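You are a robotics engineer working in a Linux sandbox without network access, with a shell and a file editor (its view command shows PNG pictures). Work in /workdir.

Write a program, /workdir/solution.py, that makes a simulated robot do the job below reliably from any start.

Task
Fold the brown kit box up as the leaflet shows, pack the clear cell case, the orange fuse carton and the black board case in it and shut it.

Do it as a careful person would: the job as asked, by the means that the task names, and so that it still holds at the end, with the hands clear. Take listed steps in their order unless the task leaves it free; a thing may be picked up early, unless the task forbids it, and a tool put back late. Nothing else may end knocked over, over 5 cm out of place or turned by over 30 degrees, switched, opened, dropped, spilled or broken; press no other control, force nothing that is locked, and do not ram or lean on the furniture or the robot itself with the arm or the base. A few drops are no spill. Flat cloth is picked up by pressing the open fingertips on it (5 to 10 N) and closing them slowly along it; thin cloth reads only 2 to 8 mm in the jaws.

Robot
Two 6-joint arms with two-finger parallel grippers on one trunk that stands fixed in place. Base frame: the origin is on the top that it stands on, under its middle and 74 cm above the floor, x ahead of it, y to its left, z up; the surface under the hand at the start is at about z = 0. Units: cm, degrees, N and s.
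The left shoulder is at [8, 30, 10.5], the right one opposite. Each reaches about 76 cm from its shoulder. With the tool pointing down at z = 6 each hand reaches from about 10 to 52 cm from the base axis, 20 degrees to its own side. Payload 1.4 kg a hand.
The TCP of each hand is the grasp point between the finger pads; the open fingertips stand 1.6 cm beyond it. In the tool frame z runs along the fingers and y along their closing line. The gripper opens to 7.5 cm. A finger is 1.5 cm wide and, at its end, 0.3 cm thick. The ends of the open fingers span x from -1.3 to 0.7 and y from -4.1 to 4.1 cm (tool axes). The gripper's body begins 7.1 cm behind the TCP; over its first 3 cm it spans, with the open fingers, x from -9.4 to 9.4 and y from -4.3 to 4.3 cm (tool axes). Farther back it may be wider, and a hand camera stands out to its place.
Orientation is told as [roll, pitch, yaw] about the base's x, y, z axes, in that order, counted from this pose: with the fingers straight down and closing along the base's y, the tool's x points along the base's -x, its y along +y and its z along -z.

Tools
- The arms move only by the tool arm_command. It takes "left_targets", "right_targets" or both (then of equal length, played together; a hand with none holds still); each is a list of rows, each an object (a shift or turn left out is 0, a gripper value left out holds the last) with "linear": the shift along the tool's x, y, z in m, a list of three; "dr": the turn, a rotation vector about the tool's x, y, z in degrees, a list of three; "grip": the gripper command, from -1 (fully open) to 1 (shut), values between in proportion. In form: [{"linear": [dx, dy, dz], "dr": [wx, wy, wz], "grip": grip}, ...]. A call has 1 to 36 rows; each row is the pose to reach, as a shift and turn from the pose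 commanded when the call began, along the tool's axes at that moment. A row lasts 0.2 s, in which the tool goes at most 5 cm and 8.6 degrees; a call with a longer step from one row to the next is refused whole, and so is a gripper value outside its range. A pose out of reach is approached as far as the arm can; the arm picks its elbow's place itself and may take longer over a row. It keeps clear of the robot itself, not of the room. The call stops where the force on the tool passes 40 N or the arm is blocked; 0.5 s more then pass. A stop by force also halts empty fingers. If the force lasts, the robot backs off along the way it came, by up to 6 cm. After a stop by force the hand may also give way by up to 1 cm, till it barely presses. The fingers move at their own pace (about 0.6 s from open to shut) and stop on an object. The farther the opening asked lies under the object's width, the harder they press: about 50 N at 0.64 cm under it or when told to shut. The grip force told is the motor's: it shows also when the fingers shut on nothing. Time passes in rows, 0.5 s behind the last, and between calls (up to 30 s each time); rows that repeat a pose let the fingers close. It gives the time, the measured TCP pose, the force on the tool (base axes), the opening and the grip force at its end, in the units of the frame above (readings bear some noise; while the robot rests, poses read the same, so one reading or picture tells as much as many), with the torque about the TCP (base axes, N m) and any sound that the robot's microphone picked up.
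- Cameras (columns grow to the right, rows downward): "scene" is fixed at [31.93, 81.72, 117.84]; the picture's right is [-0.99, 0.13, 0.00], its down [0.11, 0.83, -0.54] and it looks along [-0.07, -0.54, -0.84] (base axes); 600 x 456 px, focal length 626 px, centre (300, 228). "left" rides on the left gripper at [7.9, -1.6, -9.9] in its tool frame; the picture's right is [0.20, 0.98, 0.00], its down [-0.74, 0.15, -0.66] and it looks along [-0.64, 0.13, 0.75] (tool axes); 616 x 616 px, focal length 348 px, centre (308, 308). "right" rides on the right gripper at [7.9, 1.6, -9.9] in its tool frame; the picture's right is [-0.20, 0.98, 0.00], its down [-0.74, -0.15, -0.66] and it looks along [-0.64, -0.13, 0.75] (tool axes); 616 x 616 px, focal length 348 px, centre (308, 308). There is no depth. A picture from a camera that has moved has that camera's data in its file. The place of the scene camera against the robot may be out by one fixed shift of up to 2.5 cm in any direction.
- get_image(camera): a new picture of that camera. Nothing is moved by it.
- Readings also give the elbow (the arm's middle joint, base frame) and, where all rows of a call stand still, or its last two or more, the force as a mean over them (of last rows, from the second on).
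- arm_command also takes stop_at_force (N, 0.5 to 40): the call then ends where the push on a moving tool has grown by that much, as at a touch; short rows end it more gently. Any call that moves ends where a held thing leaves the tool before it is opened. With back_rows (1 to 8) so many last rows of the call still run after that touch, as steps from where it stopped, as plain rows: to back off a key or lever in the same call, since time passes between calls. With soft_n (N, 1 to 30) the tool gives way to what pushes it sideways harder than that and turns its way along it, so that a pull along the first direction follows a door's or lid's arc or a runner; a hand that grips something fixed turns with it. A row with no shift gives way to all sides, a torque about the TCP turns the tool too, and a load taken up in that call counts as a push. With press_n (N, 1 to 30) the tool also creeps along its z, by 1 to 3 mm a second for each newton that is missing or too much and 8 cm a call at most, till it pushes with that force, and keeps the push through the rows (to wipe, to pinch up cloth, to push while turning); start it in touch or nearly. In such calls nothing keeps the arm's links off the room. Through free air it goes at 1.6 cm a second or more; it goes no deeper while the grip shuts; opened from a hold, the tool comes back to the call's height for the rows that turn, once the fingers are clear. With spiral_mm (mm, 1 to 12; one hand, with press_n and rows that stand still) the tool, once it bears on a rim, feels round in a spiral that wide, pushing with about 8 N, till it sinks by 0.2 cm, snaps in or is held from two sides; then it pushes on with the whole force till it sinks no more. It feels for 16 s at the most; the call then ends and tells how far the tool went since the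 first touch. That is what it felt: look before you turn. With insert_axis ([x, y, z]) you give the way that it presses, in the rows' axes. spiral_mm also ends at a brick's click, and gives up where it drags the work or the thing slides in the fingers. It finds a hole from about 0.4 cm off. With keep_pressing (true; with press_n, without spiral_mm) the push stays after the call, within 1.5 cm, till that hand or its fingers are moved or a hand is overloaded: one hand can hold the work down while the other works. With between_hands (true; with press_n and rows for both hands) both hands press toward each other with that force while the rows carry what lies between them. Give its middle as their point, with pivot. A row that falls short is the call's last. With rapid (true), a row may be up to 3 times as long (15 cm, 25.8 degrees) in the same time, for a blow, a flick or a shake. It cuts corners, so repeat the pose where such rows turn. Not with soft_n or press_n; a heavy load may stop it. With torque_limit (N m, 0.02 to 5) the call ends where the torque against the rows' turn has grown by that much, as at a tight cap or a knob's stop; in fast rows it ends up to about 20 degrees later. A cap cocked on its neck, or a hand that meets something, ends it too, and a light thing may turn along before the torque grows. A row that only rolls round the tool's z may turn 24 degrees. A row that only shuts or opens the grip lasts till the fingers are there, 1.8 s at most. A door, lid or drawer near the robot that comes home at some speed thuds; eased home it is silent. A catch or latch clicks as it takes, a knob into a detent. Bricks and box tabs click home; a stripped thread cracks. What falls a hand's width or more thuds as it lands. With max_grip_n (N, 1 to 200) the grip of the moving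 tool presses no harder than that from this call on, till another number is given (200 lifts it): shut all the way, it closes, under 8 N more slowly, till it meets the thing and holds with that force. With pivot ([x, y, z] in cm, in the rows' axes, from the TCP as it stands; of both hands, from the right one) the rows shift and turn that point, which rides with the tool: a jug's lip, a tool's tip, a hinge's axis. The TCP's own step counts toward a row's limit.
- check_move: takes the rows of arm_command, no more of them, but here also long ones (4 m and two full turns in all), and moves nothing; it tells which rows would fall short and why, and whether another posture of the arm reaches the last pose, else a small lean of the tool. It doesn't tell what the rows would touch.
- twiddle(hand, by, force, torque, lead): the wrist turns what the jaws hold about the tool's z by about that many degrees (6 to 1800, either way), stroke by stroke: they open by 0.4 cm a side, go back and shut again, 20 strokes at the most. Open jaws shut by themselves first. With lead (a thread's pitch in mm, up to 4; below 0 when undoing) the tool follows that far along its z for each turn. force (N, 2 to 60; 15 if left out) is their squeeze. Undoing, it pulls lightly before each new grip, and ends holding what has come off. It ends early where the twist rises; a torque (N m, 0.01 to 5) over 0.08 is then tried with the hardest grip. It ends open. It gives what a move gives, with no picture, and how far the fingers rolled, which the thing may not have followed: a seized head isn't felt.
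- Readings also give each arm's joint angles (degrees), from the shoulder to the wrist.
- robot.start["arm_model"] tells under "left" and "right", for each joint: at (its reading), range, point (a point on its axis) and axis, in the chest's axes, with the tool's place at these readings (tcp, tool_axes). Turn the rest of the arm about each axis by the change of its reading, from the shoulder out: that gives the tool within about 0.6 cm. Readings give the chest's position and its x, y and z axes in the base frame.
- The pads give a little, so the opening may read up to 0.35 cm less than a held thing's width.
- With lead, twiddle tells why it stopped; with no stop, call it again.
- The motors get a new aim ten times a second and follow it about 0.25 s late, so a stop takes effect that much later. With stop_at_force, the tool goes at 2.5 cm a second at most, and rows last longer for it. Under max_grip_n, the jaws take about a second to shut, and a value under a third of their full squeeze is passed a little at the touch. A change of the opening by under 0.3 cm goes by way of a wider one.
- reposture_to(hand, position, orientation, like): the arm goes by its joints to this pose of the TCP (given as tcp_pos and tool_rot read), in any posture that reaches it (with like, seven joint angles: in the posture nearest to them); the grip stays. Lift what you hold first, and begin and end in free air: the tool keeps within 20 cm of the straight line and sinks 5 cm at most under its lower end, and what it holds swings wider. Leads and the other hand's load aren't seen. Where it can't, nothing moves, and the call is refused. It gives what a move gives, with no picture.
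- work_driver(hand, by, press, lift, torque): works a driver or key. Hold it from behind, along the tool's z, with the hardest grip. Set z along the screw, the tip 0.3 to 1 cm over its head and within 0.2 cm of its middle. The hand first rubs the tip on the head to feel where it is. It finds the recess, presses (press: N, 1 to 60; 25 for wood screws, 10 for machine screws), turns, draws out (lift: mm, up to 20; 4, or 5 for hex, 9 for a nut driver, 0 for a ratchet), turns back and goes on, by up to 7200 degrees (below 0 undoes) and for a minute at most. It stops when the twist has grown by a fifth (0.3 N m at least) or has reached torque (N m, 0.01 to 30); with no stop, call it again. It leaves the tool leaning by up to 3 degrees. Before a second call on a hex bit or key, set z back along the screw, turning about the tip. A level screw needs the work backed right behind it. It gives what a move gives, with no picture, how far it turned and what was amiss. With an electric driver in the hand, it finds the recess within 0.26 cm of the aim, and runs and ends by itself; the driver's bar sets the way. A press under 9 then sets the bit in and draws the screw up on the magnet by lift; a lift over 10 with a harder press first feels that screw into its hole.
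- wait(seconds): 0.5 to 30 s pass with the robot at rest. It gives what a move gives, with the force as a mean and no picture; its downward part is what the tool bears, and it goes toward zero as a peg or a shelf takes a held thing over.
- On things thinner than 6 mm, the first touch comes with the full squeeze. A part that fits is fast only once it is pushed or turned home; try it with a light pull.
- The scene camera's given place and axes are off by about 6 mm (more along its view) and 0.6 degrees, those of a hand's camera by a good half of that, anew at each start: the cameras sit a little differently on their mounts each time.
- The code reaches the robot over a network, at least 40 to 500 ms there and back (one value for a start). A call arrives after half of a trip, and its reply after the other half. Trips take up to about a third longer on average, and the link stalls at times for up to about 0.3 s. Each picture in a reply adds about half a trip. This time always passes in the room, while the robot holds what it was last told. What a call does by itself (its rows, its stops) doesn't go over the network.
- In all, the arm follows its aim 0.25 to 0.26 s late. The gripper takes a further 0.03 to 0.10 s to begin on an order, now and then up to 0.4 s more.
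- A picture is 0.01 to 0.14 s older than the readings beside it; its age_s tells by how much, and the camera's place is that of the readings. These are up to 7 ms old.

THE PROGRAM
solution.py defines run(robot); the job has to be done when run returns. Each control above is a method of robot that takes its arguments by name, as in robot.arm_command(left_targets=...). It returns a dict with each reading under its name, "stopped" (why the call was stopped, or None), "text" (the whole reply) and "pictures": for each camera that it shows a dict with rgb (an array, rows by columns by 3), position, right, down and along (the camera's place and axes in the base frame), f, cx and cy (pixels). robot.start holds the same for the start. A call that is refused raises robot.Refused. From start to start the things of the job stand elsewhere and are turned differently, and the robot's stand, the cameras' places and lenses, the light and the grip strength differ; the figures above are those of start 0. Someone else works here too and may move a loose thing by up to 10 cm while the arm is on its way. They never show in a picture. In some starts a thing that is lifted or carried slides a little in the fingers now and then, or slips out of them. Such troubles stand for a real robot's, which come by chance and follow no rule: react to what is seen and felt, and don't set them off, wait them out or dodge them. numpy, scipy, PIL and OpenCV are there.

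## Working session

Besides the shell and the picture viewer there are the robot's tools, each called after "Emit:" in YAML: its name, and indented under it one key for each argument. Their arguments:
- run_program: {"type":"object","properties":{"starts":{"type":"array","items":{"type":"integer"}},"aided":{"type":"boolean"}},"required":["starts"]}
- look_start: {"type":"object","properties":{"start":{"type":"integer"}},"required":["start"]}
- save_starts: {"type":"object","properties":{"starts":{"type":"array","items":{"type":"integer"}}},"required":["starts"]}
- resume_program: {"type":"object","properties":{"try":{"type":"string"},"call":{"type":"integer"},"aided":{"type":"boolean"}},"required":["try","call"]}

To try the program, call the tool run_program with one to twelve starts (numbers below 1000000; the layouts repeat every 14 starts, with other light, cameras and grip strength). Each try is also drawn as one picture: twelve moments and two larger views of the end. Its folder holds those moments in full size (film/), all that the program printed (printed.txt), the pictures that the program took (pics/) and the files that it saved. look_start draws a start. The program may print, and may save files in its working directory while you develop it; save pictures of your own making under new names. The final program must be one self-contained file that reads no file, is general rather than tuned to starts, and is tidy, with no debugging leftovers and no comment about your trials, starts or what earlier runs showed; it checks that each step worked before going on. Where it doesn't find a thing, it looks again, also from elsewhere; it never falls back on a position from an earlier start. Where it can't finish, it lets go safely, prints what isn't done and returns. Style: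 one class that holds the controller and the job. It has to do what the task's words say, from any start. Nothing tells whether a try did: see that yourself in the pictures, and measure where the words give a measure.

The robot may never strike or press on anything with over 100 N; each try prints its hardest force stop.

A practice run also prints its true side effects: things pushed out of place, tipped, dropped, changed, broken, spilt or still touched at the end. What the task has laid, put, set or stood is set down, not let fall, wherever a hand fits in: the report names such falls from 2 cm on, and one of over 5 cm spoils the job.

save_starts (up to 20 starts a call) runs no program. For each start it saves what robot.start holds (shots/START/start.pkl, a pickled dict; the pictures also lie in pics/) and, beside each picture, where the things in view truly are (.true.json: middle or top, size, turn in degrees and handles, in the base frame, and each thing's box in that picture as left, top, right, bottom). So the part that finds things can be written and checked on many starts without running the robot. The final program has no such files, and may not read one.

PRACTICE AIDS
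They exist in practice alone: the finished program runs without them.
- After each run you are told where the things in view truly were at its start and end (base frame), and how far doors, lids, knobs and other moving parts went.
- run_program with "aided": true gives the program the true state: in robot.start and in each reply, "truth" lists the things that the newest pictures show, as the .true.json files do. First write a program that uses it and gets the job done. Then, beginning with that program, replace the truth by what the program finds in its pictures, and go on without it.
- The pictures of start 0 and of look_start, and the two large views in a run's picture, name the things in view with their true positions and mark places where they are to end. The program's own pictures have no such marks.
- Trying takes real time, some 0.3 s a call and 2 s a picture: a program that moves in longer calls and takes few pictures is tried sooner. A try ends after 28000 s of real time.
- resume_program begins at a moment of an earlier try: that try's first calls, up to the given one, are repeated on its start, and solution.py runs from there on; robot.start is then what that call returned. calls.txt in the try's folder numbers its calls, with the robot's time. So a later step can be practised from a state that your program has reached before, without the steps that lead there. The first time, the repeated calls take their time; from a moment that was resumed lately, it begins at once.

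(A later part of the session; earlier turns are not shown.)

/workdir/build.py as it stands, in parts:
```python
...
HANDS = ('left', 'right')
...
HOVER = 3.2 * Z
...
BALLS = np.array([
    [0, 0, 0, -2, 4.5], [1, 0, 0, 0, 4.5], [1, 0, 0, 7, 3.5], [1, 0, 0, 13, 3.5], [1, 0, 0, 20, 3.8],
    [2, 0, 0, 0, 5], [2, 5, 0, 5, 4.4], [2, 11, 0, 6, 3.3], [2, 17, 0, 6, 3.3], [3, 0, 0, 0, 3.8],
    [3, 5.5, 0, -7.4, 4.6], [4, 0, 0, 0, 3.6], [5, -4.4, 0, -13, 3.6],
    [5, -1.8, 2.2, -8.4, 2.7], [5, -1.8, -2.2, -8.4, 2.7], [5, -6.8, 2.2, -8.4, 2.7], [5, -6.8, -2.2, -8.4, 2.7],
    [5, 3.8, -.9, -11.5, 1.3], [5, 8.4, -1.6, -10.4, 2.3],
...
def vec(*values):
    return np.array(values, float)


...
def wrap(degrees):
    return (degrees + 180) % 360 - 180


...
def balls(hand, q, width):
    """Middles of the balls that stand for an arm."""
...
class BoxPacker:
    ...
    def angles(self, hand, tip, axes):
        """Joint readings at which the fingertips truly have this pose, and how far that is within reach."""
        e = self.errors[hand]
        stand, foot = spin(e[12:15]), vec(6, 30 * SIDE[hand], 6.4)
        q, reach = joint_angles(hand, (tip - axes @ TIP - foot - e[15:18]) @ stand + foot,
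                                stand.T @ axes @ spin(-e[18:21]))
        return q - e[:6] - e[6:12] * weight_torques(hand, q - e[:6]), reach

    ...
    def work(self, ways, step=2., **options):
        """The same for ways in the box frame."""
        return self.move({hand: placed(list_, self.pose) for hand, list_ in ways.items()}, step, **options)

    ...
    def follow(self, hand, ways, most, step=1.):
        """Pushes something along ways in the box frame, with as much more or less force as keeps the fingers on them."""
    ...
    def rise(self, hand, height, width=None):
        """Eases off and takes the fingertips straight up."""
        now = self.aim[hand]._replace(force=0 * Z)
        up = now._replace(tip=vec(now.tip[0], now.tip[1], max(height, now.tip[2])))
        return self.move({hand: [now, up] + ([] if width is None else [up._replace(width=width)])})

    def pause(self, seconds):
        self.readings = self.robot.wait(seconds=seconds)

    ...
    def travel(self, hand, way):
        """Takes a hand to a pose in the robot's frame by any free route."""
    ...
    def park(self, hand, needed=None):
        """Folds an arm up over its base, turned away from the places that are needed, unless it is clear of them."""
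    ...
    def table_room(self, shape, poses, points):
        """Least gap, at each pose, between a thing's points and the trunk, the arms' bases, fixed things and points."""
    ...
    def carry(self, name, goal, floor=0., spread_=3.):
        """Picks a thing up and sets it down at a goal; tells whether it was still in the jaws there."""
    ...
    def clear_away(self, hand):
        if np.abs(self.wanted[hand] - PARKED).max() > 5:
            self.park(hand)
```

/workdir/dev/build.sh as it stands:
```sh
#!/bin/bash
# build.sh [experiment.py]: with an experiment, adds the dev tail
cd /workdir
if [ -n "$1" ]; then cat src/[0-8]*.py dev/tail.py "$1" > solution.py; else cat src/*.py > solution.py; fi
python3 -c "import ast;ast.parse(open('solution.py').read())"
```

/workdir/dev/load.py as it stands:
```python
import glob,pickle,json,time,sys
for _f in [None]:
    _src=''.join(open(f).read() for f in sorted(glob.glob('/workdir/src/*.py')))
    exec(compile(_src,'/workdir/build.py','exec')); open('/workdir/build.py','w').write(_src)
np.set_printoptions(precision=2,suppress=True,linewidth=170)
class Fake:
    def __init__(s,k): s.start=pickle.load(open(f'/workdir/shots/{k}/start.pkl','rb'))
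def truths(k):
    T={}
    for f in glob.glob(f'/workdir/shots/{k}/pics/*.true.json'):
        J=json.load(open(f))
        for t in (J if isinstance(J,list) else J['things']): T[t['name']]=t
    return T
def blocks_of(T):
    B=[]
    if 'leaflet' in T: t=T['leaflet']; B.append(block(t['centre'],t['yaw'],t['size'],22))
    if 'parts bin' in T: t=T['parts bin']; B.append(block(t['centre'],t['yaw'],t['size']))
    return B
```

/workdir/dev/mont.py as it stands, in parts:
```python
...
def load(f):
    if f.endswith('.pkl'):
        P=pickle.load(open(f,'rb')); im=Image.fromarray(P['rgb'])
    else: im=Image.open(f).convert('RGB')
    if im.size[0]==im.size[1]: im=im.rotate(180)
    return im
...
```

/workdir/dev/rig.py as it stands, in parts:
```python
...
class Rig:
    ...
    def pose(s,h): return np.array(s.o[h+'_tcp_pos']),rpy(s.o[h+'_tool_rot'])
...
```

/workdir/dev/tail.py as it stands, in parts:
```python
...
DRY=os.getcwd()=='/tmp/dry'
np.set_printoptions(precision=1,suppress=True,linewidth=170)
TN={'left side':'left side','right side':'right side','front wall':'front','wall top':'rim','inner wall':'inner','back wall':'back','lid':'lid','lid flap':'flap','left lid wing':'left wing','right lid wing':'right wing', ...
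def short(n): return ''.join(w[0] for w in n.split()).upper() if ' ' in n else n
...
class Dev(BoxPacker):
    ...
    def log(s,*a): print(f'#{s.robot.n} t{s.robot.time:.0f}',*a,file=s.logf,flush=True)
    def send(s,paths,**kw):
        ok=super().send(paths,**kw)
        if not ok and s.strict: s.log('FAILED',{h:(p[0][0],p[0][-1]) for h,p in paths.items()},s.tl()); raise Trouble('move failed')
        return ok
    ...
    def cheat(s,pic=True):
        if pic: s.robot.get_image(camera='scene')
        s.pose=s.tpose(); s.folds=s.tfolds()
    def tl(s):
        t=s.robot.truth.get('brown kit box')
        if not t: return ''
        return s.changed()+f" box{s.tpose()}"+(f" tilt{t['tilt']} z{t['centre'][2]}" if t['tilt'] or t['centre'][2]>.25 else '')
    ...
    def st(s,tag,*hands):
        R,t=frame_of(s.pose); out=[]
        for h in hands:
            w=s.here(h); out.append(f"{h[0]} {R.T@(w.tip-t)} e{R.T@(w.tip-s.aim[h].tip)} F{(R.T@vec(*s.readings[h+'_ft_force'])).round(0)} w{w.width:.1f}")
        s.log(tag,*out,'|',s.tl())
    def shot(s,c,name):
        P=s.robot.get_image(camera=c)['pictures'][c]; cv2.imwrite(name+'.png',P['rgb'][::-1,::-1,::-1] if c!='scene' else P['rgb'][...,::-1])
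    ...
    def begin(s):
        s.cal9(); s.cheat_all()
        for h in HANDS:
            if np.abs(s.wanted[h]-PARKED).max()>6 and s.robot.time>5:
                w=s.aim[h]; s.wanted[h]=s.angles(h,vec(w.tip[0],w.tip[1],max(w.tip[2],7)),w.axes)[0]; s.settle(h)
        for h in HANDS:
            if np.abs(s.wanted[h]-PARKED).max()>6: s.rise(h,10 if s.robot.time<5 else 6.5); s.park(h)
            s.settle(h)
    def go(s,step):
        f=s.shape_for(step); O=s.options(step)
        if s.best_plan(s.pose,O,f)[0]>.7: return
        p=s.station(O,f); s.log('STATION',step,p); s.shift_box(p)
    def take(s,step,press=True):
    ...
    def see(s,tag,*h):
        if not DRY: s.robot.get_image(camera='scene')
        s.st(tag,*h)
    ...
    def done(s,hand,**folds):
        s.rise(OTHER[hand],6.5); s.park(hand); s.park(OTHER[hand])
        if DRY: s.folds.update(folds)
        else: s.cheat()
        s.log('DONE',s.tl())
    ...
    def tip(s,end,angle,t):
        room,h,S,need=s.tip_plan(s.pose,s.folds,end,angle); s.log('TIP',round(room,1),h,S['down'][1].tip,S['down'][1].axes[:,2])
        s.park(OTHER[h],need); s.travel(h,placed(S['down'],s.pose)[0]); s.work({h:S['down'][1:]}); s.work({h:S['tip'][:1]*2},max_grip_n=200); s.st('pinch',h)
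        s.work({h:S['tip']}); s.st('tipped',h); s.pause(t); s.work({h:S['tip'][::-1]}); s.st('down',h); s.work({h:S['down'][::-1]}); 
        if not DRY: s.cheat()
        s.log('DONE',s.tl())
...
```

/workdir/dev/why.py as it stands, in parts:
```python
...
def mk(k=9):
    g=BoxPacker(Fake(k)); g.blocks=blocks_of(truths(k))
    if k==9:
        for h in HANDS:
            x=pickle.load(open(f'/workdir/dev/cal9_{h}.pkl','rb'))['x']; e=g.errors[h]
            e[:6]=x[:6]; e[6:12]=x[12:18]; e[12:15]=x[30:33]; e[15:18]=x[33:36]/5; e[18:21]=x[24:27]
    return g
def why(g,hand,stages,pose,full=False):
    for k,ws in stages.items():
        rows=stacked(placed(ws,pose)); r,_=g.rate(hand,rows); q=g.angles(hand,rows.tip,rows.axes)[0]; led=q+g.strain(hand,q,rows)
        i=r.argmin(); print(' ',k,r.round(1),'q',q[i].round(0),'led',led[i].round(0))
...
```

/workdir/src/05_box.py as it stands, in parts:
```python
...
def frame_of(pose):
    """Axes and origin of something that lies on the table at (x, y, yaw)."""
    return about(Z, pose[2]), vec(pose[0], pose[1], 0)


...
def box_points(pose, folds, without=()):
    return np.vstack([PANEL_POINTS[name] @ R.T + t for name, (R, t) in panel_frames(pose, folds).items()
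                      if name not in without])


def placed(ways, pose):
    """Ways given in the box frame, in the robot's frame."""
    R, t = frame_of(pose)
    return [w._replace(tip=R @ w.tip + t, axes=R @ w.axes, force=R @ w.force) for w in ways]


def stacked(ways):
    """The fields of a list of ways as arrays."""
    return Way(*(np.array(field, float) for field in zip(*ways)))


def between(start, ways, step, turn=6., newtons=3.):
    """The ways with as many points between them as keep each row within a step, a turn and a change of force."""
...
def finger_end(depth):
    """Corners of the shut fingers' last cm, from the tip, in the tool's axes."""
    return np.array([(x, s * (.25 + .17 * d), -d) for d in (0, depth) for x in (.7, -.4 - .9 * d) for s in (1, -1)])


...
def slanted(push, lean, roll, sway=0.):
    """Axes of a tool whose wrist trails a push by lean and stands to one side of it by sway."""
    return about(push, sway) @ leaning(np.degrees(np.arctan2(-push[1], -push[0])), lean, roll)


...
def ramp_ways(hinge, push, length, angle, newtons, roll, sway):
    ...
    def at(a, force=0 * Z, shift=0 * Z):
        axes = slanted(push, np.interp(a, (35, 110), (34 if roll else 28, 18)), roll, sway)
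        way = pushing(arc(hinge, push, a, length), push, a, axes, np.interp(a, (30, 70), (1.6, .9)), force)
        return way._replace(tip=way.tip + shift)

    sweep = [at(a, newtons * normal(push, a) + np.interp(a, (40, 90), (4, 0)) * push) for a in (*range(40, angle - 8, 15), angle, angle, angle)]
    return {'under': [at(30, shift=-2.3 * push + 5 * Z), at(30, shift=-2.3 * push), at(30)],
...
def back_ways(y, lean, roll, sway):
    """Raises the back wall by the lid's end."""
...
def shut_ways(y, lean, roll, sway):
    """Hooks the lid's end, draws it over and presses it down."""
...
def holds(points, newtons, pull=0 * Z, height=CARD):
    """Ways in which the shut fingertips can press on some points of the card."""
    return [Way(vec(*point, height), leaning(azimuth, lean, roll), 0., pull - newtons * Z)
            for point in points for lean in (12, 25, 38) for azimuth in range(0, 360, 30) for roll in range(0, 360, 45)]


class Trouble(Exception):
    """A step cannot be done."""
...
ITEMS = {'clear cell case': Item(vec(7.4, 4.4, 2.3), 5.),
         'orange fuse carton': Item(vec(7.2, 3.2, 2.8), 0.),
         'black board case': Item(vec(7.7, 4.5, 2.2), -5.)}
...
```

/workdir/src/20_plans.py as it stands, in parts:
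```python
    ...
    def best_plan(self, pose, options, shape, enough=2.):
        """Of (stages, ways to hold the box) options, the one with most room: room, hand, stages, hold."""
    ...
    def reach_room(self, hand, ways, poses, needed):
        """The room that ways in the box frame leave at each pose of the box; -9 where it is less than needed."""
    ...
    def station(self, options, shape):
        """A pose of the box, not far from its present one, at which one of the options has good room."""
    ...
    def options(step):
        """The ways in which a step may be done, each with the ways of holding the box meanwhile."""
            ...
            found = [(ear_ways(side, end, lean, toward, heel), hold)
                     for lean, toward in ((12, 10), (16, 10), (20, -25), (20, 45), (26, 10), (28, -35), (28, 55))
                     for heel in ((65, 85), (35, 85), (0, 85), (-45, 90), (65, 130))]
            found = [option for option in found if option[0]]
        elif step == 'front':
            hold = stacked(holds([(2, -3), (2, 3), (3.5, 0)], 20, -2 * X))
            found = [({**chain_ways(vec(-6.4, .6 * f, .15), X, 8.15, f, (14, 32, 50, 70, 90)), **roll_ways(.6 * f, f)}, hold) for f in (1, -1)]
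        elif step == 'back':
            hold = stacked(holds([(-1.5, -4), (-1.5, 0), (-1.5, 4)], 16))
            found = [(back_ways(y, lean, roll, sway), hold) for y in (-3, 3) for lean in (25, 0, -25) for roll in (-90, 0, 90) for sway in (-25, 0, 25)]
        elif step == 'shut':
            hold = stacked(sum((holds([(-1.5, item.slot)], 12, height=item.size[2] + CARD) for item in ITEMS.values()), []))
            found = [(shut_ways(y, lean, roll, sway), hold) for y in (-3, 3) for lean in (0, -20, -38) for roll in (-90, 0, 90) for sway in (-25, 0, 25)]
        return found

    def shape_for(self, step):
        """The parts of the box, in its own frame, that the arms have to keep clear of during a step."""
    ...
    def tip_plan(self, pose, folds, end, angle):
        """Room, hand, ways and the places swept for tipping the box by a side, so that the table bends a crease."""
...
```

```bash
cd /workdir; export OMP_NUM_THREADS=1; cat > /tmp/scan8.py <<'E'
exec(open('/workdir/dev/why.py').read())
g=mk(9); g.pose=vec(21.2,4,89)
g.folds={'left side':90,'right side':90,'front':90,'rim':85,'inner':95,**{f'{a} {b} ear':90 for a in HANDS for b in ('front','back')},'back':14}
print('tip',g.tip_plan(g.pose,{**g.folds,'back':0},1,35)[:2])
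for step,f in (('left wing',{'left wing':97}),('right wing',{'right wing':97}),('flap',{'flap':102}),('back',{'back':54}),('shut',{})):
    t=time.time(); O=g.options(step); sh=g.shape_for(step)
    r,h,S,H=g.best_plan(g.pose,O,sh); print(step,'here',round(r,2),h,round(time.time()-t,1))
    p=g.station(O,sh); r,h,S,H=g.best_plan(p,O,sh); k=[o[0] is S for o in O].index(True)
    print('   station',p,round(r,2),h,'option',k,'hold',H.tip,H.axes[:,2],round(time.time()-t,1)); g.pose=p; g.folds.update(f)
E
python3 /tmp/scan8.py
```

```text
tip (np.float64(1.8972945019229506), 'left')
left wing here -9.0 None 0.2
   station [20.  3. 45.] 1.76 left option 10 hold [16.1  0.2  0.3] [ 0.21  0.37 -0.91] 2.7
right wing here -9.0 None 0.4
   station [ 20.  -6. 105.] 2.01 left option 11 hold [18.5  2.3  0.3] [ 0.1  -0.18 -0.98] 1.4
flap here -0.83 left 0.5
   station [20. -6. 75.] 1.76 left option 11 hold [15.63  0.    0.3 ] [ 0.42 -0.   -0.91] 3.1
back here 0.44 left 0.8
   station [ 16.  -9. -45.] 1.11 right option 33 hold [-1.5 -4.   0.3] [ 0.1  -0.18 -0.98] 29.9
shut here 0.94 right 0.9
   station [ 16.  -9. -45.] 0.94 right option 33 hold [-1.5  0.   3.1] [ 0.53  0.31 -0.79] 33.2
```

```bash
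cd /workdir; export OMP_NUM_THREADS=1; cat > /tmp/scan9.py <<'E'
exec(open('/workdir/dev/why.py').read())
g=mk(2); g.pose=vec(21.2,4,89)
g.folds={'left side':90,'right side':90,'front':90,'rim':85,'inner':95,**{f'{a} {b} ear':90 for a in HANDS for b in ('front','back')},'back':14,'left wing':97,'right wing':97,'flap':102}
poses=np.array(list(product(np.arange(14.,41,3),np.arange(-24.,37,4),np.arange(-180.,180,15))))
card=box_points((0,0,0),g.folds)[::2]; poses=poses[g.table_room(card,poses,np.zeros((0,3)))>1.2]; print(len(poses))
for name,fn,leans in (('back',back_ways,(35,15,-10,-30)),('shut',shut_ways,(20,0,-20,-38))):
  for lean in leans:
    for roll in (-90,0,90):
        out=[]
        for sway in (-35,-18,0,18,35):
            r=g.reach_room('left',sum(fn(0,lean,roll,sway).values(),[]),poses,1.2); k=r.argmax()
            out.append(f'{(r>1.2).sum():3d} {poses[k].astype(int) if r[k]>0 else ""}'.ljust(21))
        print(name,lean,roll,*out)
E
python3 /tmp/scan9.py
```

```text
941
back 35 -90   0                    35 [17 -8 90]         64 [ 23 -20  90]     114 [ 35  16 105]     145 [20  0 60]       
back 35 0  61 [  38   16 -135]   41 [  38   36 -105]   15 [17 -8 60]        111 [32 16 90]        170 [ 29  12 105]    
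back 35 90  74 [ 29 -20 135]      67 [ 23 -16 105]      29 [ 26 -16 105]      16 [ 23 -12 105]       0                  
back 15 -90   0                    20 [ 20  -8 105]      61 [ 14 -12  75]     152 [ 35  16 105]     186 [20  0 60]       
back 15 0  70 [  38   16 -135]   55 [  38   36 -105]   10 [17 -4 60]        138 [14  4 30]        194 [38 20 75]       
back 15 90  82 [ 29 -20 135]      76 [ 23 -16 105]      21 [ 26 -16 105]       7 [ 23 -12 105]       0                  
back -10 -90   0                     0                     0                   182 [17  4 45]        201 [20  0 60]       
back -10 0  64 [  38   16 -135]   59 [  23   28 -105]    0                   139 [14  4 30]        166 [38 20 75]       
back -10 90  82 [  38   16 -135]   84 [  35   32 -120]    0                     0                     0                  
back -30 -90   0                     0                     0                   131 [35 16 75]        175 [35 20 75]       
back -30 0  44 [  35   24 -105]   36 [  32   24 -105]    0                    92 [14  4 30]        116 [38 20 75]       
back -30 90  78 [  38   16 -135]   61 [ 35  36 -90]       0                     0                     0                  
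shut 20 -90   0                     5 [ 17 -12  90]      78 [ 20 -12  90]     173 [ 38  16 105]     125 [ 38  24 105]    
shut 20 0  56 [ 35  36 -90]      36 [  38   24 -120]    0                    60 [20  0 45]        102 [35 24 90]       
shut 20 90  69 [  38   24 -135]   91 [  38   20 -150]   45 [ 20 -12 105]      14 [ 23  -8 105]       5 [ 23  -4 105]    
shut 0 -90  17 [ 32  36 -30]       4 [ 29  28 -45]      66 [ 32  20 105]     252 [ 38  24 105]     183 [ 38  36 105]    
shut 0 0  88 [ 38  32 -90]     100 [  32   20 -120]   30 [  32   28 -120]  157 [29 12 60]        155 [32 28 60]       
shut 0 90 111 [  38   32 -105]  153 [  38   20 -135]   45 [  29   28 -120]   11 [20 -8 90]         32 [32 32 45]       
shut -20 -90  69 [32 28  0]        121 [29 28  0]        235 [ 32  28 -15]     291 [38 28 75]        208 [38 24 75]       
shut -20 0 121 [  26    8 -105]  183 [  23    4 -105]  307 [29 32 45]        234 [38 36 75]        172 [32 20 30]       
shut -20 90 152 [ 38  32 -90]     219 [ 38  36 -45]     200 [32 32 15]        120 [32 36 30]         93 [32 32  0]       
shut -38 -90  59 [29 28 15]        102 [32 32  0]        161 [32 32 15]        185 [38 36 75]        160 [35 28 90]       
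shut -38 0  90 [ 35  36 -60]     145 [  26    8 -105]  219 [23 16 15]        177 [38 20 45]        125 [29 12 30]       
shut -38 90 121 [ 38  36 -30]     144 [ 35  32 -30]     151 [ 17   8 -90]     116 [32 28  0]         80 [ 29  32 -15]    
```

```bash
cd /workdir; export OMP_NUM_THREADS=1; python3 - <<'E'
s=open('src/20_plans.py').read()
s=s.replace("[(back_ways(y, lean, roll, sway), hold) for y in (-3, 3) for lean in (25, 0, -25) for roll in (-90, 0, 90) for sway in (-25, 0, 25)]","[(back_ways(3 * s, 12, roll * s, sway * s), hold) for s in (1, -1) for roll in (-90, 0) for sway in (20, 34)]")
s=s.replace("[(shut_ways(y, lean, roll, sway), hold) for y in (-3, 3) for lean in (0, -20, -38) for roll in (-90, 0, 90) for sway in (-25, 0, 25)]","[(shut_ways(2 * s, -22, roll * s, sway * s), hold) for s in (1, -1) for roll in (-90, 0) for sway in (0, 16, 30)]")
s=s.replace("holds([(-1.5, -4), (-1.5, 0), (-1.5, 4)], 16)","holds([(-1.5, -4), (-1.5, 0), (-1.5, 4), (1, -4), (1, 4)], 16)")
open('src/20_plans.py','w').write(s)
E
python3 -c "
exec(open('/workdir/dev/load.py').read())
print(slanted(-X,0,0,30)[:,2])"; python3 /tmp/scan8.py
```

```text
[ 0.   -0.5  -0.87]
tip (np.float64(1.8972945019229506), 'left')
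left wing here -9.0 None 0.3
   station [20.  3. 45.] 1.76 left option 10 hold [16.1  0.2  0.3] [ 0.21  0.37 -0.91] 2.9
right wing here -9.0 None 0.3
   station [ 20.  -6. 105.] 2.01 left option 11 hold [18.5  2.3  0.3] [ 0.1  -0.18 -0.98] 1.4
flap here -0.83 left 0.6
   station [20. -6. 75.] 1.76 left option 11 hold [15.63  0.    0.3 ] [ 0.42 -0.   -0.91] 3.2
back here 0.63 left 0.7
   station [ 32.  -9. 120.] 1.26 left option 4 hold [1.  4.  0.3] [ 0.21 -0.37 -0.91] 19.0
shut here -1.09 right 0.3
   station [18. -6. 45.] 1.03 right option 8 hold [-1.5  0.   3.1] [ 0.31 -0.53 -0.79] 19.6
```

```bash
cd /workdir; export OMP_NUM_THREADS=1; cat >> dev/tail.py <<'E'
def ramp(g,step):
    h,o,S=g.take(step,False); H=g.hold; up=H._replace(tip=H.tip+HOVER+2.5*Z,force=0*Z)
    g.travel(o,placed([up],g.pose)[0]); g.work({o:[up._replace(tip=H.tip+HOVER)]})
    g.travel(h,placed(S['under'],g.pose)[0]); g.work({h:S['under'][1:]},1.2); g.see('under',h)
    g.work({o:[H._replace(force=0*Z),H]},.8); g.see('pressed',h,o)
    g.follow(h,S['sweep'][:4],18); g.see('half',h)
    g.follow(h,S['sweep'][4:],20); g.see('swept',h); g.pause(6); g.st('held',h); g.work({h:S['back']},1); g.st('back',h)
    g.done(h,**{step:98})
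def lid_up(g):
    h,o,S=g.take('back'); g.work({h:S['under'][1:]}); g.work({h:S['raise'][:4]},1.2); g.see('raise',h); g.work({h:S['raise'][4:]},1.2); g.see('raised',h,o); g.pause(5)
    g.work({h:S['back']},1.5); g.done(h,back=54)
def pack(g):
    for n,it in ITEMS.items():
        R,t=frame_of(g.pose); g.carry(n,vec(*(R@vec(0,it.slot,0)+t)[:2],g.pose[2]),.3,.8); g.see('packed '+n)
        if not DRY: T=g.robot.truth[n]; g.log('   at',R.T@(vec(*T['centre'])-t),wrap(T['yaw']+90-g.pose[2]))
    for h in HANDS: g.clear_away(h)
    g.items={}
def shut(g):
    h,o,S=g.take('shut'); g.work({h:S['behind'][1:]}); g.work({h:S['draw'][:3]},1.); g.see('draw',h); g.work({h:S['draw'][3:]},1.); g.see('drawn',h,o)
    H=g.hold; g.work({o:[H._replace(force=0*Z),H._replace(force=0*Z,tip=H.tip+2.5*Z),H._replace(force=0*Z,tip=H.tip+3.5*Z-4*X)]})
    g.folds.update(back=90,lid=26); g.park(o); g.see('alone',h)
    for w in S['then swing']+S['then press']: g.work({h:[w]},.8); g.see('swing',h)
    g.shot(h,'shut'); g.pause(6); g.rise(h,9); g.see('off',h); g.pause(5); g.see('end',h); g.park(h); g.see('end')
E
cat > exp/e15.py <<'E'
@guarded
def run(robot):
    g=Dev(robot); g.begin()
    if DRY: g.pose=vec(21.3,4,89); g.folds={'left side':90,'right side':90,'front':90,'rim':85,'inner':95,**{f'{a} {b} ear':90 for a in HANDS for b in ('front','back')}}; g.items={}
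    g.tip(1,35,4)
    if DRY: g.folds['back']=15
    for step in ('left wing','right wing','flap'):
        g.go(step); g.see('at'); g.cheat(False) if not DRY else 0
        ramp(g,step)
E
dev/build.sh exp/e15.py && time python3 dev/dry.py 9; cut -c1-150 /tmp/dry/log.txt | grep -E 'TIP|PLAN|STATION|TROUBLE|DONE'
```

```text
#7 t8 TIP 1.9 left [ 4.  -9.4  1.3] [ 0.2  0.  -1. ]
#14 t26 DONE  box[  20.9  -14.1 -131. ]
#14 t26 STATION left wing [20.  3. 45.]
#20 t35 PLAN left wing 1.8 left [18.5 13.2  4.9] 0 hold [18.5 -2.3  0.3] [ 0.2  0.4 -0.9]
#42 t84 DONE  box[  20.9  -14.1 -131. ]
#42 t84 STATION right wing [ 20.  -6. 105.]
#49 t99 PLAN right wing 2.0 left [ 18.  -13.2   5. ] 0 hold [18.5  2.3  0.3] [ 0.1 -0.2 -1. ]
#71 t153 DONE  box[  20.9  -14.1 -131. ]
#71 t153 STATION flap [ 30. -15. 105.]
#77 t166 PLAN flap 1.9 left [26.7  2.5  5. ] 0 hold [15.6  3.   0.3] [ 0.4 -0.2 -0.9]
#99 t210 DONE  box[  20.9  -14.1 -131. ]
real	0m11.020s
user	0m10.304s
sys	0m0.603s
```

Emit:
resume_program:
  try: "056_start9"
  call: 289
  aided: true

```text
start 9: the program ran to its end; ended at 873 s after 30 calls; force stops 1, the hardest at 40 N; side effects: kit box left dust is still touched; picture: runs/063_start9/film.png
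truly, at the start (base frame, cm): brown kit box middle [20.9, -14.1, 0.2], turned 139.0 degrees; clear cell case middle [0.9, -11.5, 1.2], turned 148.0 degrees; brown kit box inside top [20.8, -14.3, 0.3], turned 139.0 degrees; orange fuse carton middle [20.2, 21.5, 1.4], turned -114.0 degrees; black board case middle [10.8, -47.2, 1.1], turned 38.0 degrees; parts bin middle [53.5, 35.0, 6.3], turned -90.0 degrees; brown kit box left side middle [29.2, -21.5, 0.2], turned to 0.0 degrees (shut 90.0, open 0.0); brown kit box left front ear middle [34.8, -15.1, 0.2], turned to 0.0 degrees (shut 90.0, open 0.0); brown kit box left back ear middle [23.7, -27.7, 0.2], turned to 0.0 degrees (shut 90.0, open 0.0); leaflet middle [54.7, -15.6, 13.3], turned -85.0 degrees; brown kit box left lid wing middle [17.6, -33.2, 0.2], turned to 0.0 degrees (shut 90.0, open 0.0); brown kit box front wall middle [26.4, -7.8, 0.2], turned to -0.0 degrees (shut 90.0, open 0.0); brown kit box back wall middle [15.3, -20.4, 0.2], turned to -0.0 degrees (shut 90.0, open 0.0); brown kit box wall top middle [27.9, -6.1, 0.2], turned to -0.0 degrees (shut 90.0, open 0.0); brown kit box inner wall middle [29.4, -4.4, 0.2], turned to 0.0 degrees (shut 90.0, open 0.0); brown kit box lid middle [10.2, -26.3, 0.2], turned to -0.0 degrees (shut 90.0, open 0.0)
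truly, at the end (base frame, cm): brown kit box middle [20.3, 5.8, 0.2], turned -75.0 degrees; clear cell case middle [21.6, -48.1, 1.2], turned 30.0 degrees; brown kit box inside top [20.4, 5.9, 0.3], turned -75.0 degrees; black board case middle [10.8, -47.2, 1.1], turned 38.0 degrees; brown kit box left lid wing middle [33.4, 19.7, 2.5], turned to 0.5 degrees (shut 90.0, open 0.0); brown kit box lid middle [35.7, 9.8, 2.4], turned to 0.0 degrees (shut 90.0, open 0.0); brown kit box right lid wing middle [38.5, 0.1, 2.5], turned to 0.3 degrees (shut 90.0, open 0.0); brown kit box lid flap middle [42.7, 11.7, 4.1], turned to 0.0 degrees (shut 90.0, open 0.0); brown kit box back wall middle [28.3, 7.9, 0.6], turned to 13.4 degrees (shut 90.0, open 0.0); brown kit box right back ear middle [27.9, 0.7, 2.1], turned to 89.2 degrees (shut 90.0, open 0.0); brown kit box left back ear middle [24.3, 14.0, 2.1], turned to 92.7 degrees (shut 90.0, open 0.0); brown kit box left side middle [18.0, 14.7, 2.1], turned to 90.4 degrees (shut 90.0, open 0.0); brown kit box right side middle [22.6, -3.0, 2.1], turned to 90.3 degrees (shut 90.0, open 0.0); brown kit box inner wall middle [14.7, 4.4, 2.2], turned to 96.1 degrees (shut 90.0, open 0.0); brown kit box wall top middle [14.3, 4.3, 4.1], turned to 82.8 degrees (shut 90.0, open 0.0); brown kit box front wall middle [14.0, 4.2, 2.1], turned to 89.3 degrees (shut 90.0, open 0.0)
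truly, parts that move: brown kit box left side turns from 90 (shut) to 0 (open) degrees: 0 at the start, 0 to 90.4 on the way, 90.4 at the end; brown kit box left front ear turns from 90 (shut) to 0 (open) degrees: 0 at the start, 0 to 0 on the way, 0 at the end; brown kit box left back ear turns from 90 (shut) to 0 (open) degrees: 0 at the start, 0 to 92.9 on the way, 92.7 at the end; brown kit box left lid wing turns from 90 (shut) to 0 (open) degrees: 0 at the start, 0 to 0.5 on the way, 0.5 at the end; brown kit box front wall turns from 90 (shut) to 0 (open) degrees: -0 at the start, -0 to 89.3 on the way, 89.3 at the end; brown kit box back wall turns from 90 (shut) to 0 (open) degrees: -0 at the start, -0 to 33.7 on the way, 13.4 at the end; brown kit box wall top turns from 90 (shut) to 0 (open) degrees: -0 at the start, -0 to 82.8 on the way, 82.8 at the end; brown kit box inner wall turns from 90 (shut) to 0 (open) degrees: 0 at the start, 0 to 96.1 on the way, 96.1 at the end
TROUBLE move failed
```

```bash
cd /workdir; d=$(ls -d runs/* | tail -1); cut -c1-250 $d/log.txt | sed 's/ box\[.*//'
```

```text
#9 t816 TIP 1.9 left [ 4.  -9.4  1.3] [ 0.2  0.  -1. ]
#12 t825 pinch l [ 4.1 -9.3  1.3] e[0.1 0.1 0. ] F[3. 2. 1.] w0.2 | front=89 inner=96 rim=83 LBE=93 RBE=89 LS=90 RS=90
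#13 t828 tipped l [ 5.3 -9.4  2.6] e[0.2 0.  0.1] F[-4. -3.  5.] w0.2 | back=34
#15 t835 down l [ 4.1 -9.3  1.3] e[0.1 0.1 0. ] F[ 8.  6. -1.] w0.2 | back=14
#17 t839 DONE 
#17 t839 STATION left wing [20.  6. 15.]
#17 t839 slide left [ 0.  -9.3  1.7] [ 0.  0. -1.] 16
#24 t855 found left wanted [20.   6.  14.8] is [20.3  5.9 15. ]
#25 t855 at | 
#25 t855 PLAN left wing 1.9 left [16.6 13.2  5. ] 0 hold [16.1 -2.3  0.3] [ 0.2  0.4 -0.9]
#30 t873     ! stopped in row 7 (left hand): the force on the tool passed its limit at 40 N (the readings are from after the stop); the commanded pose is now the measured one ['stops so far: 1, the hardest at 40 N', 'stopped in row 7 (left hand): the
#30 t873 FAILED {'left': (array([ -7.2,  -8.6, 136.6,  28.2,  57.1,   8.9]), array([ -1.3,  -3.1, 142.4,  13.8,  60.3,  14.6]))} 
TROUBLE move failed
```

View /workdir/runs/063_start9/film.png

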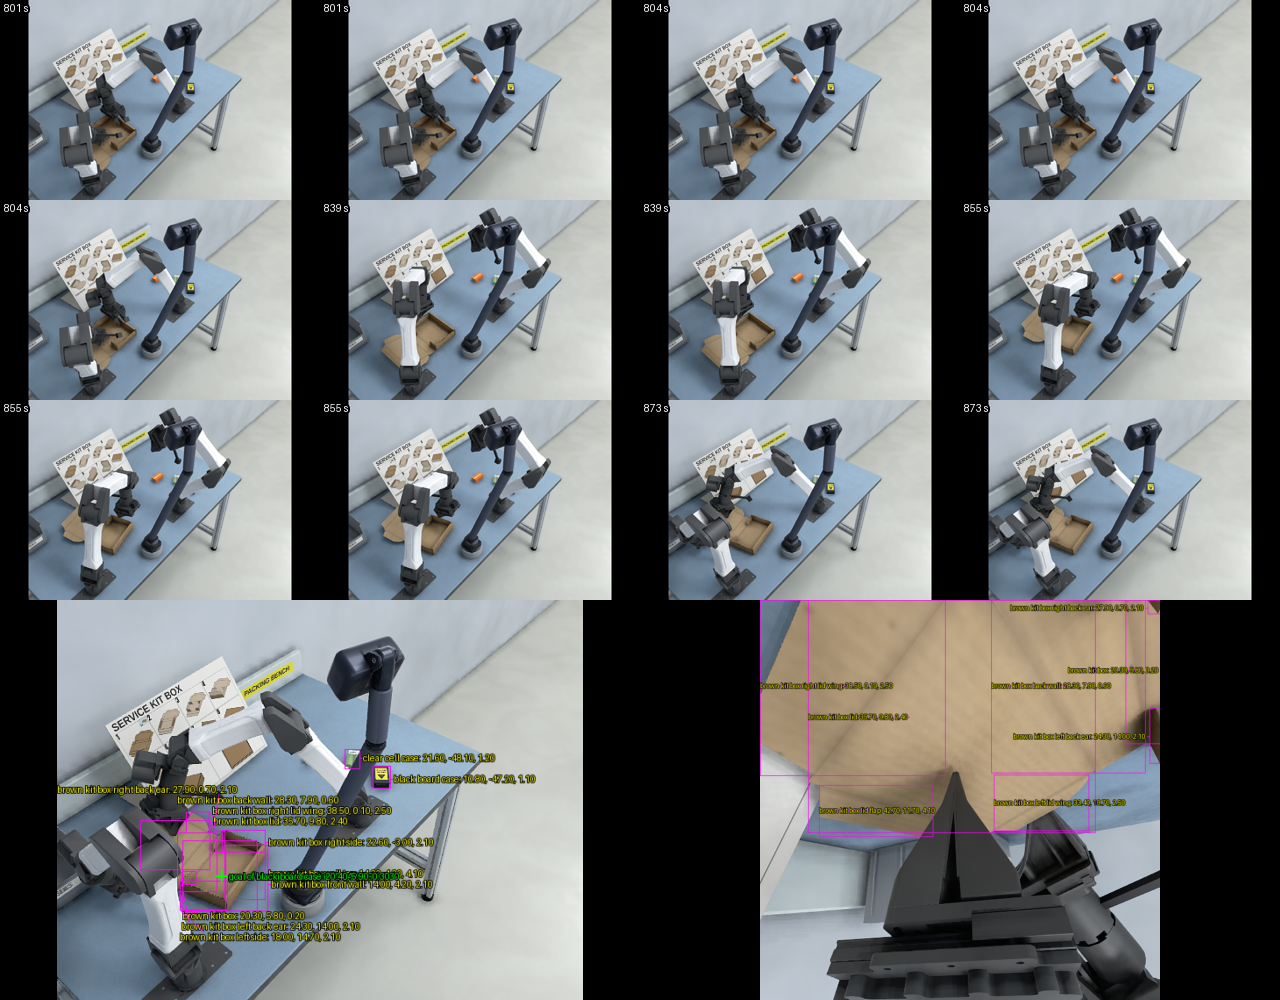

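```bash
cd /workdir; d=runs/063_start9; ls $d $d/film; tail -4 $d/calls.txt | cut -c1-700; export OMP_NUM_THREADS=1; cat > /tmp/w.py <<'E'
exec(open('/workdir/dev/why.py').read())
g=mk(9); g.pose=vec(20.3,5.9,15)
g.folds={'left side':90,'right side':90,'front':90,'rim':85,'inner':95,**{f'{a} {b} ear':90 for a in HANDS for b in ('front','back')},'back':14}
O=g.options('left wing'); r,h,S,H=g.best_plan(g.pose,O,g.shape_for('left wing'))
for w in S['under']+S['sweep'][:3]: print(w.tip,w.axes[:,2],w.axes[:,0], (w.tip+finger_end(1)@w.axes.T)[:,2].min())
why(g,h,S,g.pose)
rows=stacked(placed(S['under'],g.pose)); q=g.angles(h,rows.tip,rows.axes)[0]; m=balls(h,q+g.errors[h][:6],rows.width); print(np.c_[m[-1],BALLS[:,4]].round(1))
E
python3 /tmp/w.py
```

```text
runs/063_start9:
calls.txt
film
film.png
log.txt
pics
printed.txt
solution.py

runs/063_start9/film:
00_801s.png
01_801s.png
02_804s.png
03_804s.png
04_804s.png
05_839s.png
06_839s.png
07_855s.png
08_855s.png
09_855s.png
10_873s.png
11_873s.png
316 866.5 s arm_command
317 867.8 s arm_command
318 870.3 s arm_command
319 872.7 s arm_command
[16.6  13.25  5.  ] [ 0.26 -0.56 -0.79] [-0.95  0.   -0.31] 4.651677586121132
[16.6  13.25  0.  ] [ 0.26 -0.56 -0.79] [-0.95  0.   -0.31] -0.34832241387886753
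[16.6  10.95  0.  ] [ 0.26 -0.56 -0.79] [-0.95  0.   -0.31] -0.34832241387886753
[16.55 10.76  0.6 ] [ 0.26 -0.54 -0.8 ] [-0.95  0.   -0.31] 0.25160137507005753
[16.48 10.38  1.38] [ 0.27 -0.5  -0.83] [-0.95  0.   -0.31] 1.0487683706569189
[16.13  9.8   2.  ] [ 0.28 -0.45 -0.85] [-0.95  0.   -0.31] 1.6809000733855388
  under [4.  2.1 2.1] q [ -2.  -4. 142.  14.  60.  14.] led [ -2.  -4. 142.  14.  60.  14.]
  sweep [2.1 2.7 3.4 3.2 3.5 3.3 3.3 3.2 3.1 3.1 3.1] q [ -0.  -5. 141.  16.  61.  15.] led [  1.  -6. 140.  12.  53.  17.]
  back [3.3 3.4 3.4 3.4 3.5] q [ 16.  -4. 133.  26.  82.  29.] led [ 16.  -4. 133.  26.  82.  29.]
[[ 6.  30.   4.4  4.5]
 [ 8.  30.1 10.5  4.5]
 [ 7.6 30.  17.5  3.5]
 [ 7.2 30.  23.5  3.5]
 [ 6.8 30.  30.5  3.8]
 [ 6.4 30.  36.9  5. ]
 [13.5 30.2 36.3  4.4]
 [18.1 30.3 32.4  3.3]
 [22.  30.4 27.8  3.3]
 [26.9 30.5 22.1  3.8]
 [35.  30.7 17.7  4.6]
 [30.  30.6 15.4  3.6]
 [31.4 28.9 12.5  3.6]
 [30.6 27.9  6.9  2.7]
 [30.9 24.2  9.3  2.7]
 [35.2 29.2  8.4  2.7]
 [35.5 25.5 10.7  2.7]
 [24.5 25.3  9.4  1.3]
 [20.7 23.   7.5  2.3]
 [32.  25.   4.4  2.3]
 [32.2 23.3  5.5  2.3]
 [35.9 26.4  6.1  2.1]
 [36.  24.7  7.2  2.1]
 [32.9 22.9  2.2  1.7]
 [32.9 22.4  2.5  1.7]
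 [32.7 21.3  0.2  0.8]
 [32.7 21.2  0.3  0.8]]
```

```bash
cd /workdir; export OMP_NUM_THREADS=1; python3 - <<'E'
s=open('src/05_box.py').read()
s=s.replace("""        return way._replace(tip=way.tip + shift)

    sweep =""","""        sunk = max(.15 - (way.tip + finger_end(1) @ axes.T)[:, 2].min(), 0)
        return way._replace(tip=way.tip + shift + sunk / axes[2, 2] * axes[:, 2])

    sweep =""")
open('src/05_box.py','w').write(s)
s=open('dev/tail.py').read()
s=s.replace("""g.work({h:S['under'][1:]},1.2); g.see('under',h)
    g.work({o:[H""","""g.st('above',h)
    for w in between(S['under'][0],S['under'][1:],1.3): g.work({h:[w]}); g.st('  down',h)
    g.see('under',h)
    g.work({o:[H""")
s=s.replace("s.tl()); raise Trouble('move failed')","s.tl()); s.st('after',*paths); raise Trouble('move failed')")
open('dev/tail.py','w').write(s)
E
dev/build.sh exp/e15.py && python3 dev/dry.py 9; grep -c . /tmp/dry/log.txt
```

```text
62
```

Emit:
resume_program:
  try: "056_start9"
  call: 289
  aided: true

```text
start 9: the program ran to its end; ended at 1060 s after 135 calls; force stops 0; side effects: none; picture: runs/064_start9/film.png
truly, at the start (base frame, cm): brown kit box middle [20.9, -14.1, 0.2], turned 139.0 degrees; clear cell case middle [0.9, -11.5, 1.2], turned 148.0 degrees; brown kit box inside top [20.8, -14.3, 0.3], turned 139.0 degrees; orange fuse carton middle [20.2, 21.5, 1.4], turned -114.0 degrees; black board case middle [10.8, -47.2, 1.1], turned 38.0 degrees; parts bin middle [53.5, 35.0, 6.3], turned -90.0 degrees; brown kit box left side middle [29.2, -21.5, 0.2], turned to 0.0 degrees (shut 90.0, open 0.0); brown kit box left front ear middle [34.8, -15.1, 0.2], turned to 0.0 degrees (shut 90.0, open 0.0); brown kit box left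 back ear middle [23.7, -27.7, 0.2], turned to 0.0 degrees (shut 90.0, open 0.0); leaflet middle [54.7, -15.6, 13.3], turned -85.0 degrees; brown kit box left lid wing middle [17.6, -33.2, 0.2], turned to 0.0 degrees (shut 90.0, open 0.0); brown kit box front wall middle [26.4, -7.8, 0.2], turned to -0.0 degrees (shut 90.0, open 0.0); brown kit box back wall middle [15.3, -20.4, 0.2], turned to -0.0 degrees (shut 90.0, open 0.0); brown kit box wall top middle [27.9, -6.1, 0.2], turned to -0.0 degrees (shut 90.0, open 0.0); brown kit box inner wall middle [29.4, -4.4, 0.2], turned to 0.0 degrees (shut 90.0, open 0.0); brown kit box lid middle [10.2, -26.3, 0.2], turned to -0.0 degrees (shut 90.0, open 0.0)
truly, at the end (base frame, cm): brown kit box middle [18.3, -6.0, 0.2], turned -45.0 degrees; clear cell case middle [21.6, -48.1, 1.2], turned 30.0 degrees; brown kit box inside top [18.4, -5.9, 0.3], turned -45.0 degrees; orange fuse carton middle [31.6, -42.1, 1.4], turned -180.0 degrees; brown kit box wall top middle [13.9, -10.3, 4.1], turned to 82.8 degrees (shut 90.0, open 0.0); brown kit box right side middle [24.7, -12.5, 2.1], turned to 90.1 degrees (shut 90.0, open 0.0); brown kit box lid flap middle [33.3, 8.8, 4.8], turned to 102.8 degrees (shut 90.0, open 0.0); brown kit box front wall middle [13.7, -10.6, 2.1], turned to 89.3 degrees (shut 90.0, open 0.0); brown kit box inner wall middle [14.2, -10.1, 2.2], turned to 96.1 degrees (shut 90.0, open 0.0); brown kit box right back ear middle [27.5, -6.7, 2.1], turned to 89.1 degrees (shut 90.0, open 0.0); brown kit box lid middle [29.6, 5.2, 2.2], turned to -0.1 degrees (shut 90.0, open 0.0); brown kit box left back ear middle [17.6, 3.1, 2.1], turned to 92.6 degrees (shut 90.0, open 0.0); brown kit box left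 side middle [11.8, 0.5, 2.1], turned to 90.3 degrees (shut 90.0, open 0.0); brown kit box back wall middle [24.2, -0.2, 0.6], turned to 12.3 degrees (shut 90.0, open 0.0); parts bin middle [53.5, 35.0, 6.3], turned -90.0 degrees; brown kit box right lid wing middle [35.5, -0.8, 3.6], turned to 101.6 degrees (shut 90.0, open 0.0)
truly, parts that move: brown kit box left side turns from 90 (shut) to 0 (open) degrees: 0 at the start, 0 to 90.4 on the way, 90.3 at the end; brown kit box left front ear turns from 90 (shut) to 0 (open) degrees: 0 at the start, 0 to 0 on the way, 0 at the end; brown kit box left back ear turns from 90 (shut) to 0 (open) degrees: 0 at the start, 0 to 92.9 on the way, 92.6 at the end; brown kit box left lid wing turns from 90 (shut) to 0 (open) degrees: 0 at the start, 0 to 48.2 on the way, 48.1 at the end; brown kit box front wall turns from 90 (shut) to 0 (open) degrees: -0 at the start, -0 to 89.3 on the way, 89.3 at the end; brown kit box back wall turns from 90 (shut) to 0 (open) degrees: -0 at the start, -0 to 34.2 on the way, 12.3 at the end; brown kit box wall top turns from 90 (shut) to 0 (open) degrees: -0 at the start, -0 to 82.8 on the way, 82.8 at the end; brown kit box inner wall turns from 90 (shut) to 0 (open) degrees: 0 at the start, 0 to 96.1 on the way, 96.1 at the end
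```

```bash
cd /workdir; d=$(ls -d runs/* | tail -1); cut -c1-170 $d/log.txt | sed 's/ box\[.*//' | tail -n +6
```

```text
#17 t838 STATION left wing [22.  3. 45.]
#17 t838 slide left [ 0.  -9.3  1.7] [ 0.  0. -1.] 10
#23 t853 found left wanted [22.  3. 45.] is [22.3  3.  45. ]
#24 t853 at | 
#24 t853 PLAN left wing 1.9 left [16.1 13.5  5.3] 0 hold [16.1  0.2  0.3] [ 0.2  0.4 -0.9]
#28 t869 above l [16.  13.7  5.4] e[-0.1  0.2  0.1] F[-1. -2.  4.] w0.0 | 
#29 t870   down l [16.  13.7  3.9] e[-0.1  0.2 -0.1] F[-2. -2.  3.] w0.0 | 
#30 t871   down l [15.9 13.6  2.7] e[-0.2  0.1 -0.1] F[0. 1. 2.] w0.0 | 
#31 t872   down l [16.1 13.6  1.5] e[-0.   0.1 -0. ] F[-2.  2.  3.] w0.0 | 
#32 t873   down l [16.  13.6  0.3] e[-0.1  0.1 -0. ] F[0. 1. 3.] w0.0 | 
#33 t874   down l [16.  12.6  0.1] e[-0.1  0.2 -0.2] F[1. 5. 1.] w0.0 | 
#34 t875   down l [15.9 11.5  0.1] e[-0.2  0.3 -0.2] F[-3.  3. -1.] w0.0 | 
#35 t875 under l [15.9 11.5  0.1] e[-0.2  0.3 -0.2] F[-3.  3. -1.] w0.0 | 
#37 t878 pressed l [16.  11.6  0. ] e[-0.1  0.4 -0.3] F[-4.  3. -1.] w0.0 r [15.9  0.1 -0.2] e[-0.2 -0.1 -0.5] F[ 6. -3. 25.] w0.0 | back=12
#42 t884 half l [16.6  8.   2.6] e[ 0.5 -1.3  0.5] F[-1.  1. -2.] w0.0 | 
#50 t891 swept l [16.1  7.1  0.5] e[ 0.   0.1 -0.5] F[-0.  2.  3.] w0.0 | 
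#51 t898 held l [16.1  7.2  0.5] e[ 0.   0.1 -0.5] F[1. 2. 2.] w0.0 | 
#52 t901 back l [16.  10.7  6.9] e[-0.1  0.  -0.2] F[-0. -1. -2.] w0.0 | 
#56 t912 DONE LW=48
#56 t912 STATION right wing [18.  3.  0.]
#56 t912 slide left [ 0.  -9.3  1.7] [ 0.  0. -1.] 12
#62 t930 found left wanted [17.9  3.2  0.2] is [18.   3.1  0. ]
#63 t930 at | 
#63 t930 PLAN right wing 1.9 right [ 16.4 -13.6   5.5] 0 hold [16.1  2.3  0.3] [-0.  -0.2 -1. ]
#66 t937 above r [ 16.7 -13.6   5.5] e[ 0.2  0.  -0. ] F[-4. -3.  0.] w0.0 | 
#67 t938   down r [ 16.6 -13.4   4.3] e[0.2 0.2 0.1] F[ 1. -1.  3.] w0.0 | 
#68 t938   down r [ 16.5 -13.4   3.1] e[0.1 0.2 0.1] F[-0. -0.  2.] w0.0 | 
#69 t939   down r [ 16.5 -13.4   1.7] e[ 0.1  0.2 -0. ] F[ 1. -1.  3.] w0.0 | 
#70 t940   down r [ 16.5 -13.5   0.5] e[ 0.   0.1 -0. ] F[-0. -0.  4.] w0.0 | 
#71 t941   down r [ 16.6 -12.4   0.4] e[ 0.2  0.  -0.1] F[ 3. -0.  1.] w0.0 | 
#72 t942   down r [ 16.3 -11.2   0.4] e[-0.1  0.1 -0.1] F[-7. -3. -0.] w0.0 | 
#73 t942 under r [ 16.3 -11.2   0.4] e[-0.1  0.1 -0.1] F[-7. -3. -0.] w0.0 | 
#75 t946 pressed r [ 16.4 -11.3   0.3] e[-0.1 -0.  -0.2] F[-5. -3.  0.] w0.0 l [16.   2.4 -0.2] e[-0.1  0.1 -0.5] F[-0.  2. 25.] w0.0 | RW=23
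#80 t951 half r [16.3 -8.9  2.5] e[0.1 0.3 0.3] F[-5. -8. -1.] w0.0 | RW=85
#88 t958 swept r [16.3 -6.6  0.8] e[ 0.2  0.4 -0.2] F[ 0. -2.  6.] w0.0 | RW=170
#89 t965 held r [16.3 -6.6  0.8] e[ 0.2  0.4 -0.2] F[ 0. -2.  4.] w0.0 | 
#90 t968 back r [ 16.  -10.7   6.8] e[-0.1 -0.1 -0.3] F[-2. -0. -5.] w0.0 | RW=102
#94 t978 DONE 
#94 t978 STATION flap [18. -6. 45.]
#94 t978 slide left [ 0.  -9.3  1.7] [ 0.  0. -1.] 17
#101 t998 found left wanted [17.9 -6.1 44.9] is [18.3 -6.  45. ]
#102 t998 at | 
#102 t998 PLAN flap 1.8 left [27.  -0.3  5.5] 0 hold [15.6  0.   0.3] [ 0.4  0.2 -0.9]
#106 t1014 above l [26.9 -0.4  5.6] e[-0.1 -0.1  0.1] F[-3.  6.  0.] w0.0 | 
#107 t1015   down l [27.  -0.4  4.4] e[-0.1 -0.1  0.1] F[ 1. -2.  3.] w0.0 | 
#108 t1016   down l [26.9 -0.3  3.2] e[-0.1  0.   0.2] F[ 1. -0.  2.] w0.0 | 
#109 t1016   down l [26.9 -0.2  1.9] e[-0.1  0.1  0.1] F[-0.  1.  2.] w0.0 | 
#110 t1018   down l [26.8 -0.3  0.7] e[-0.2  0.1  0.2] F[ 2. -1.  2.] w0.0 | 
#111 t1018   down l [25.7 -0.1  0.3] e[-0.1  0.3 -0.2] F[ 7. -6. -1.] w0.0 | 
#112 t1019   down l [24.6 -0.3  0.4] e[-0.1  0.1 -0.1] F[ 7. -7.  0.] w0.0 | 
#113 t1019 under l [24.6 -0.3  0.4] e[-0.1  0.1 -0.1] F[ 7. -7.  0.] w0.0 | 
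#115 t1023 pressed l [24.8 -0.2  0.2] e[ 0.   0.1 -0.3] F[ 5. -3. -0.] w0.0 r [15.1 -0.4 -0.8] e[-0.5 -0.4 -1.1] F[-3. -1. 23.] w0.0 | flap=20
#120 t1028 half l [22.6 -0.3  2.2] e[-0.1 -0.3 -0. ] F[ 5. -4. -1.] w0.0 | flap=78
#129 t1037 swept l [19.8  0.   0.5] e[-0.4  0.  -0. ] F[ 2. -4. 12.] w0.0 | flap=172
#130 t1044 held l [19.8  0.   0.5] e[-0.4  0.1 -0. ] F[ 3. -2. 10.] w0.0 | 
#131 t1047 back l [23.9  0.1  6.9] e[-0.1  0.1 -0.2] F[ 0. -2. -4.] w0.0 | flap=103
#135 t1059 DONE 
```

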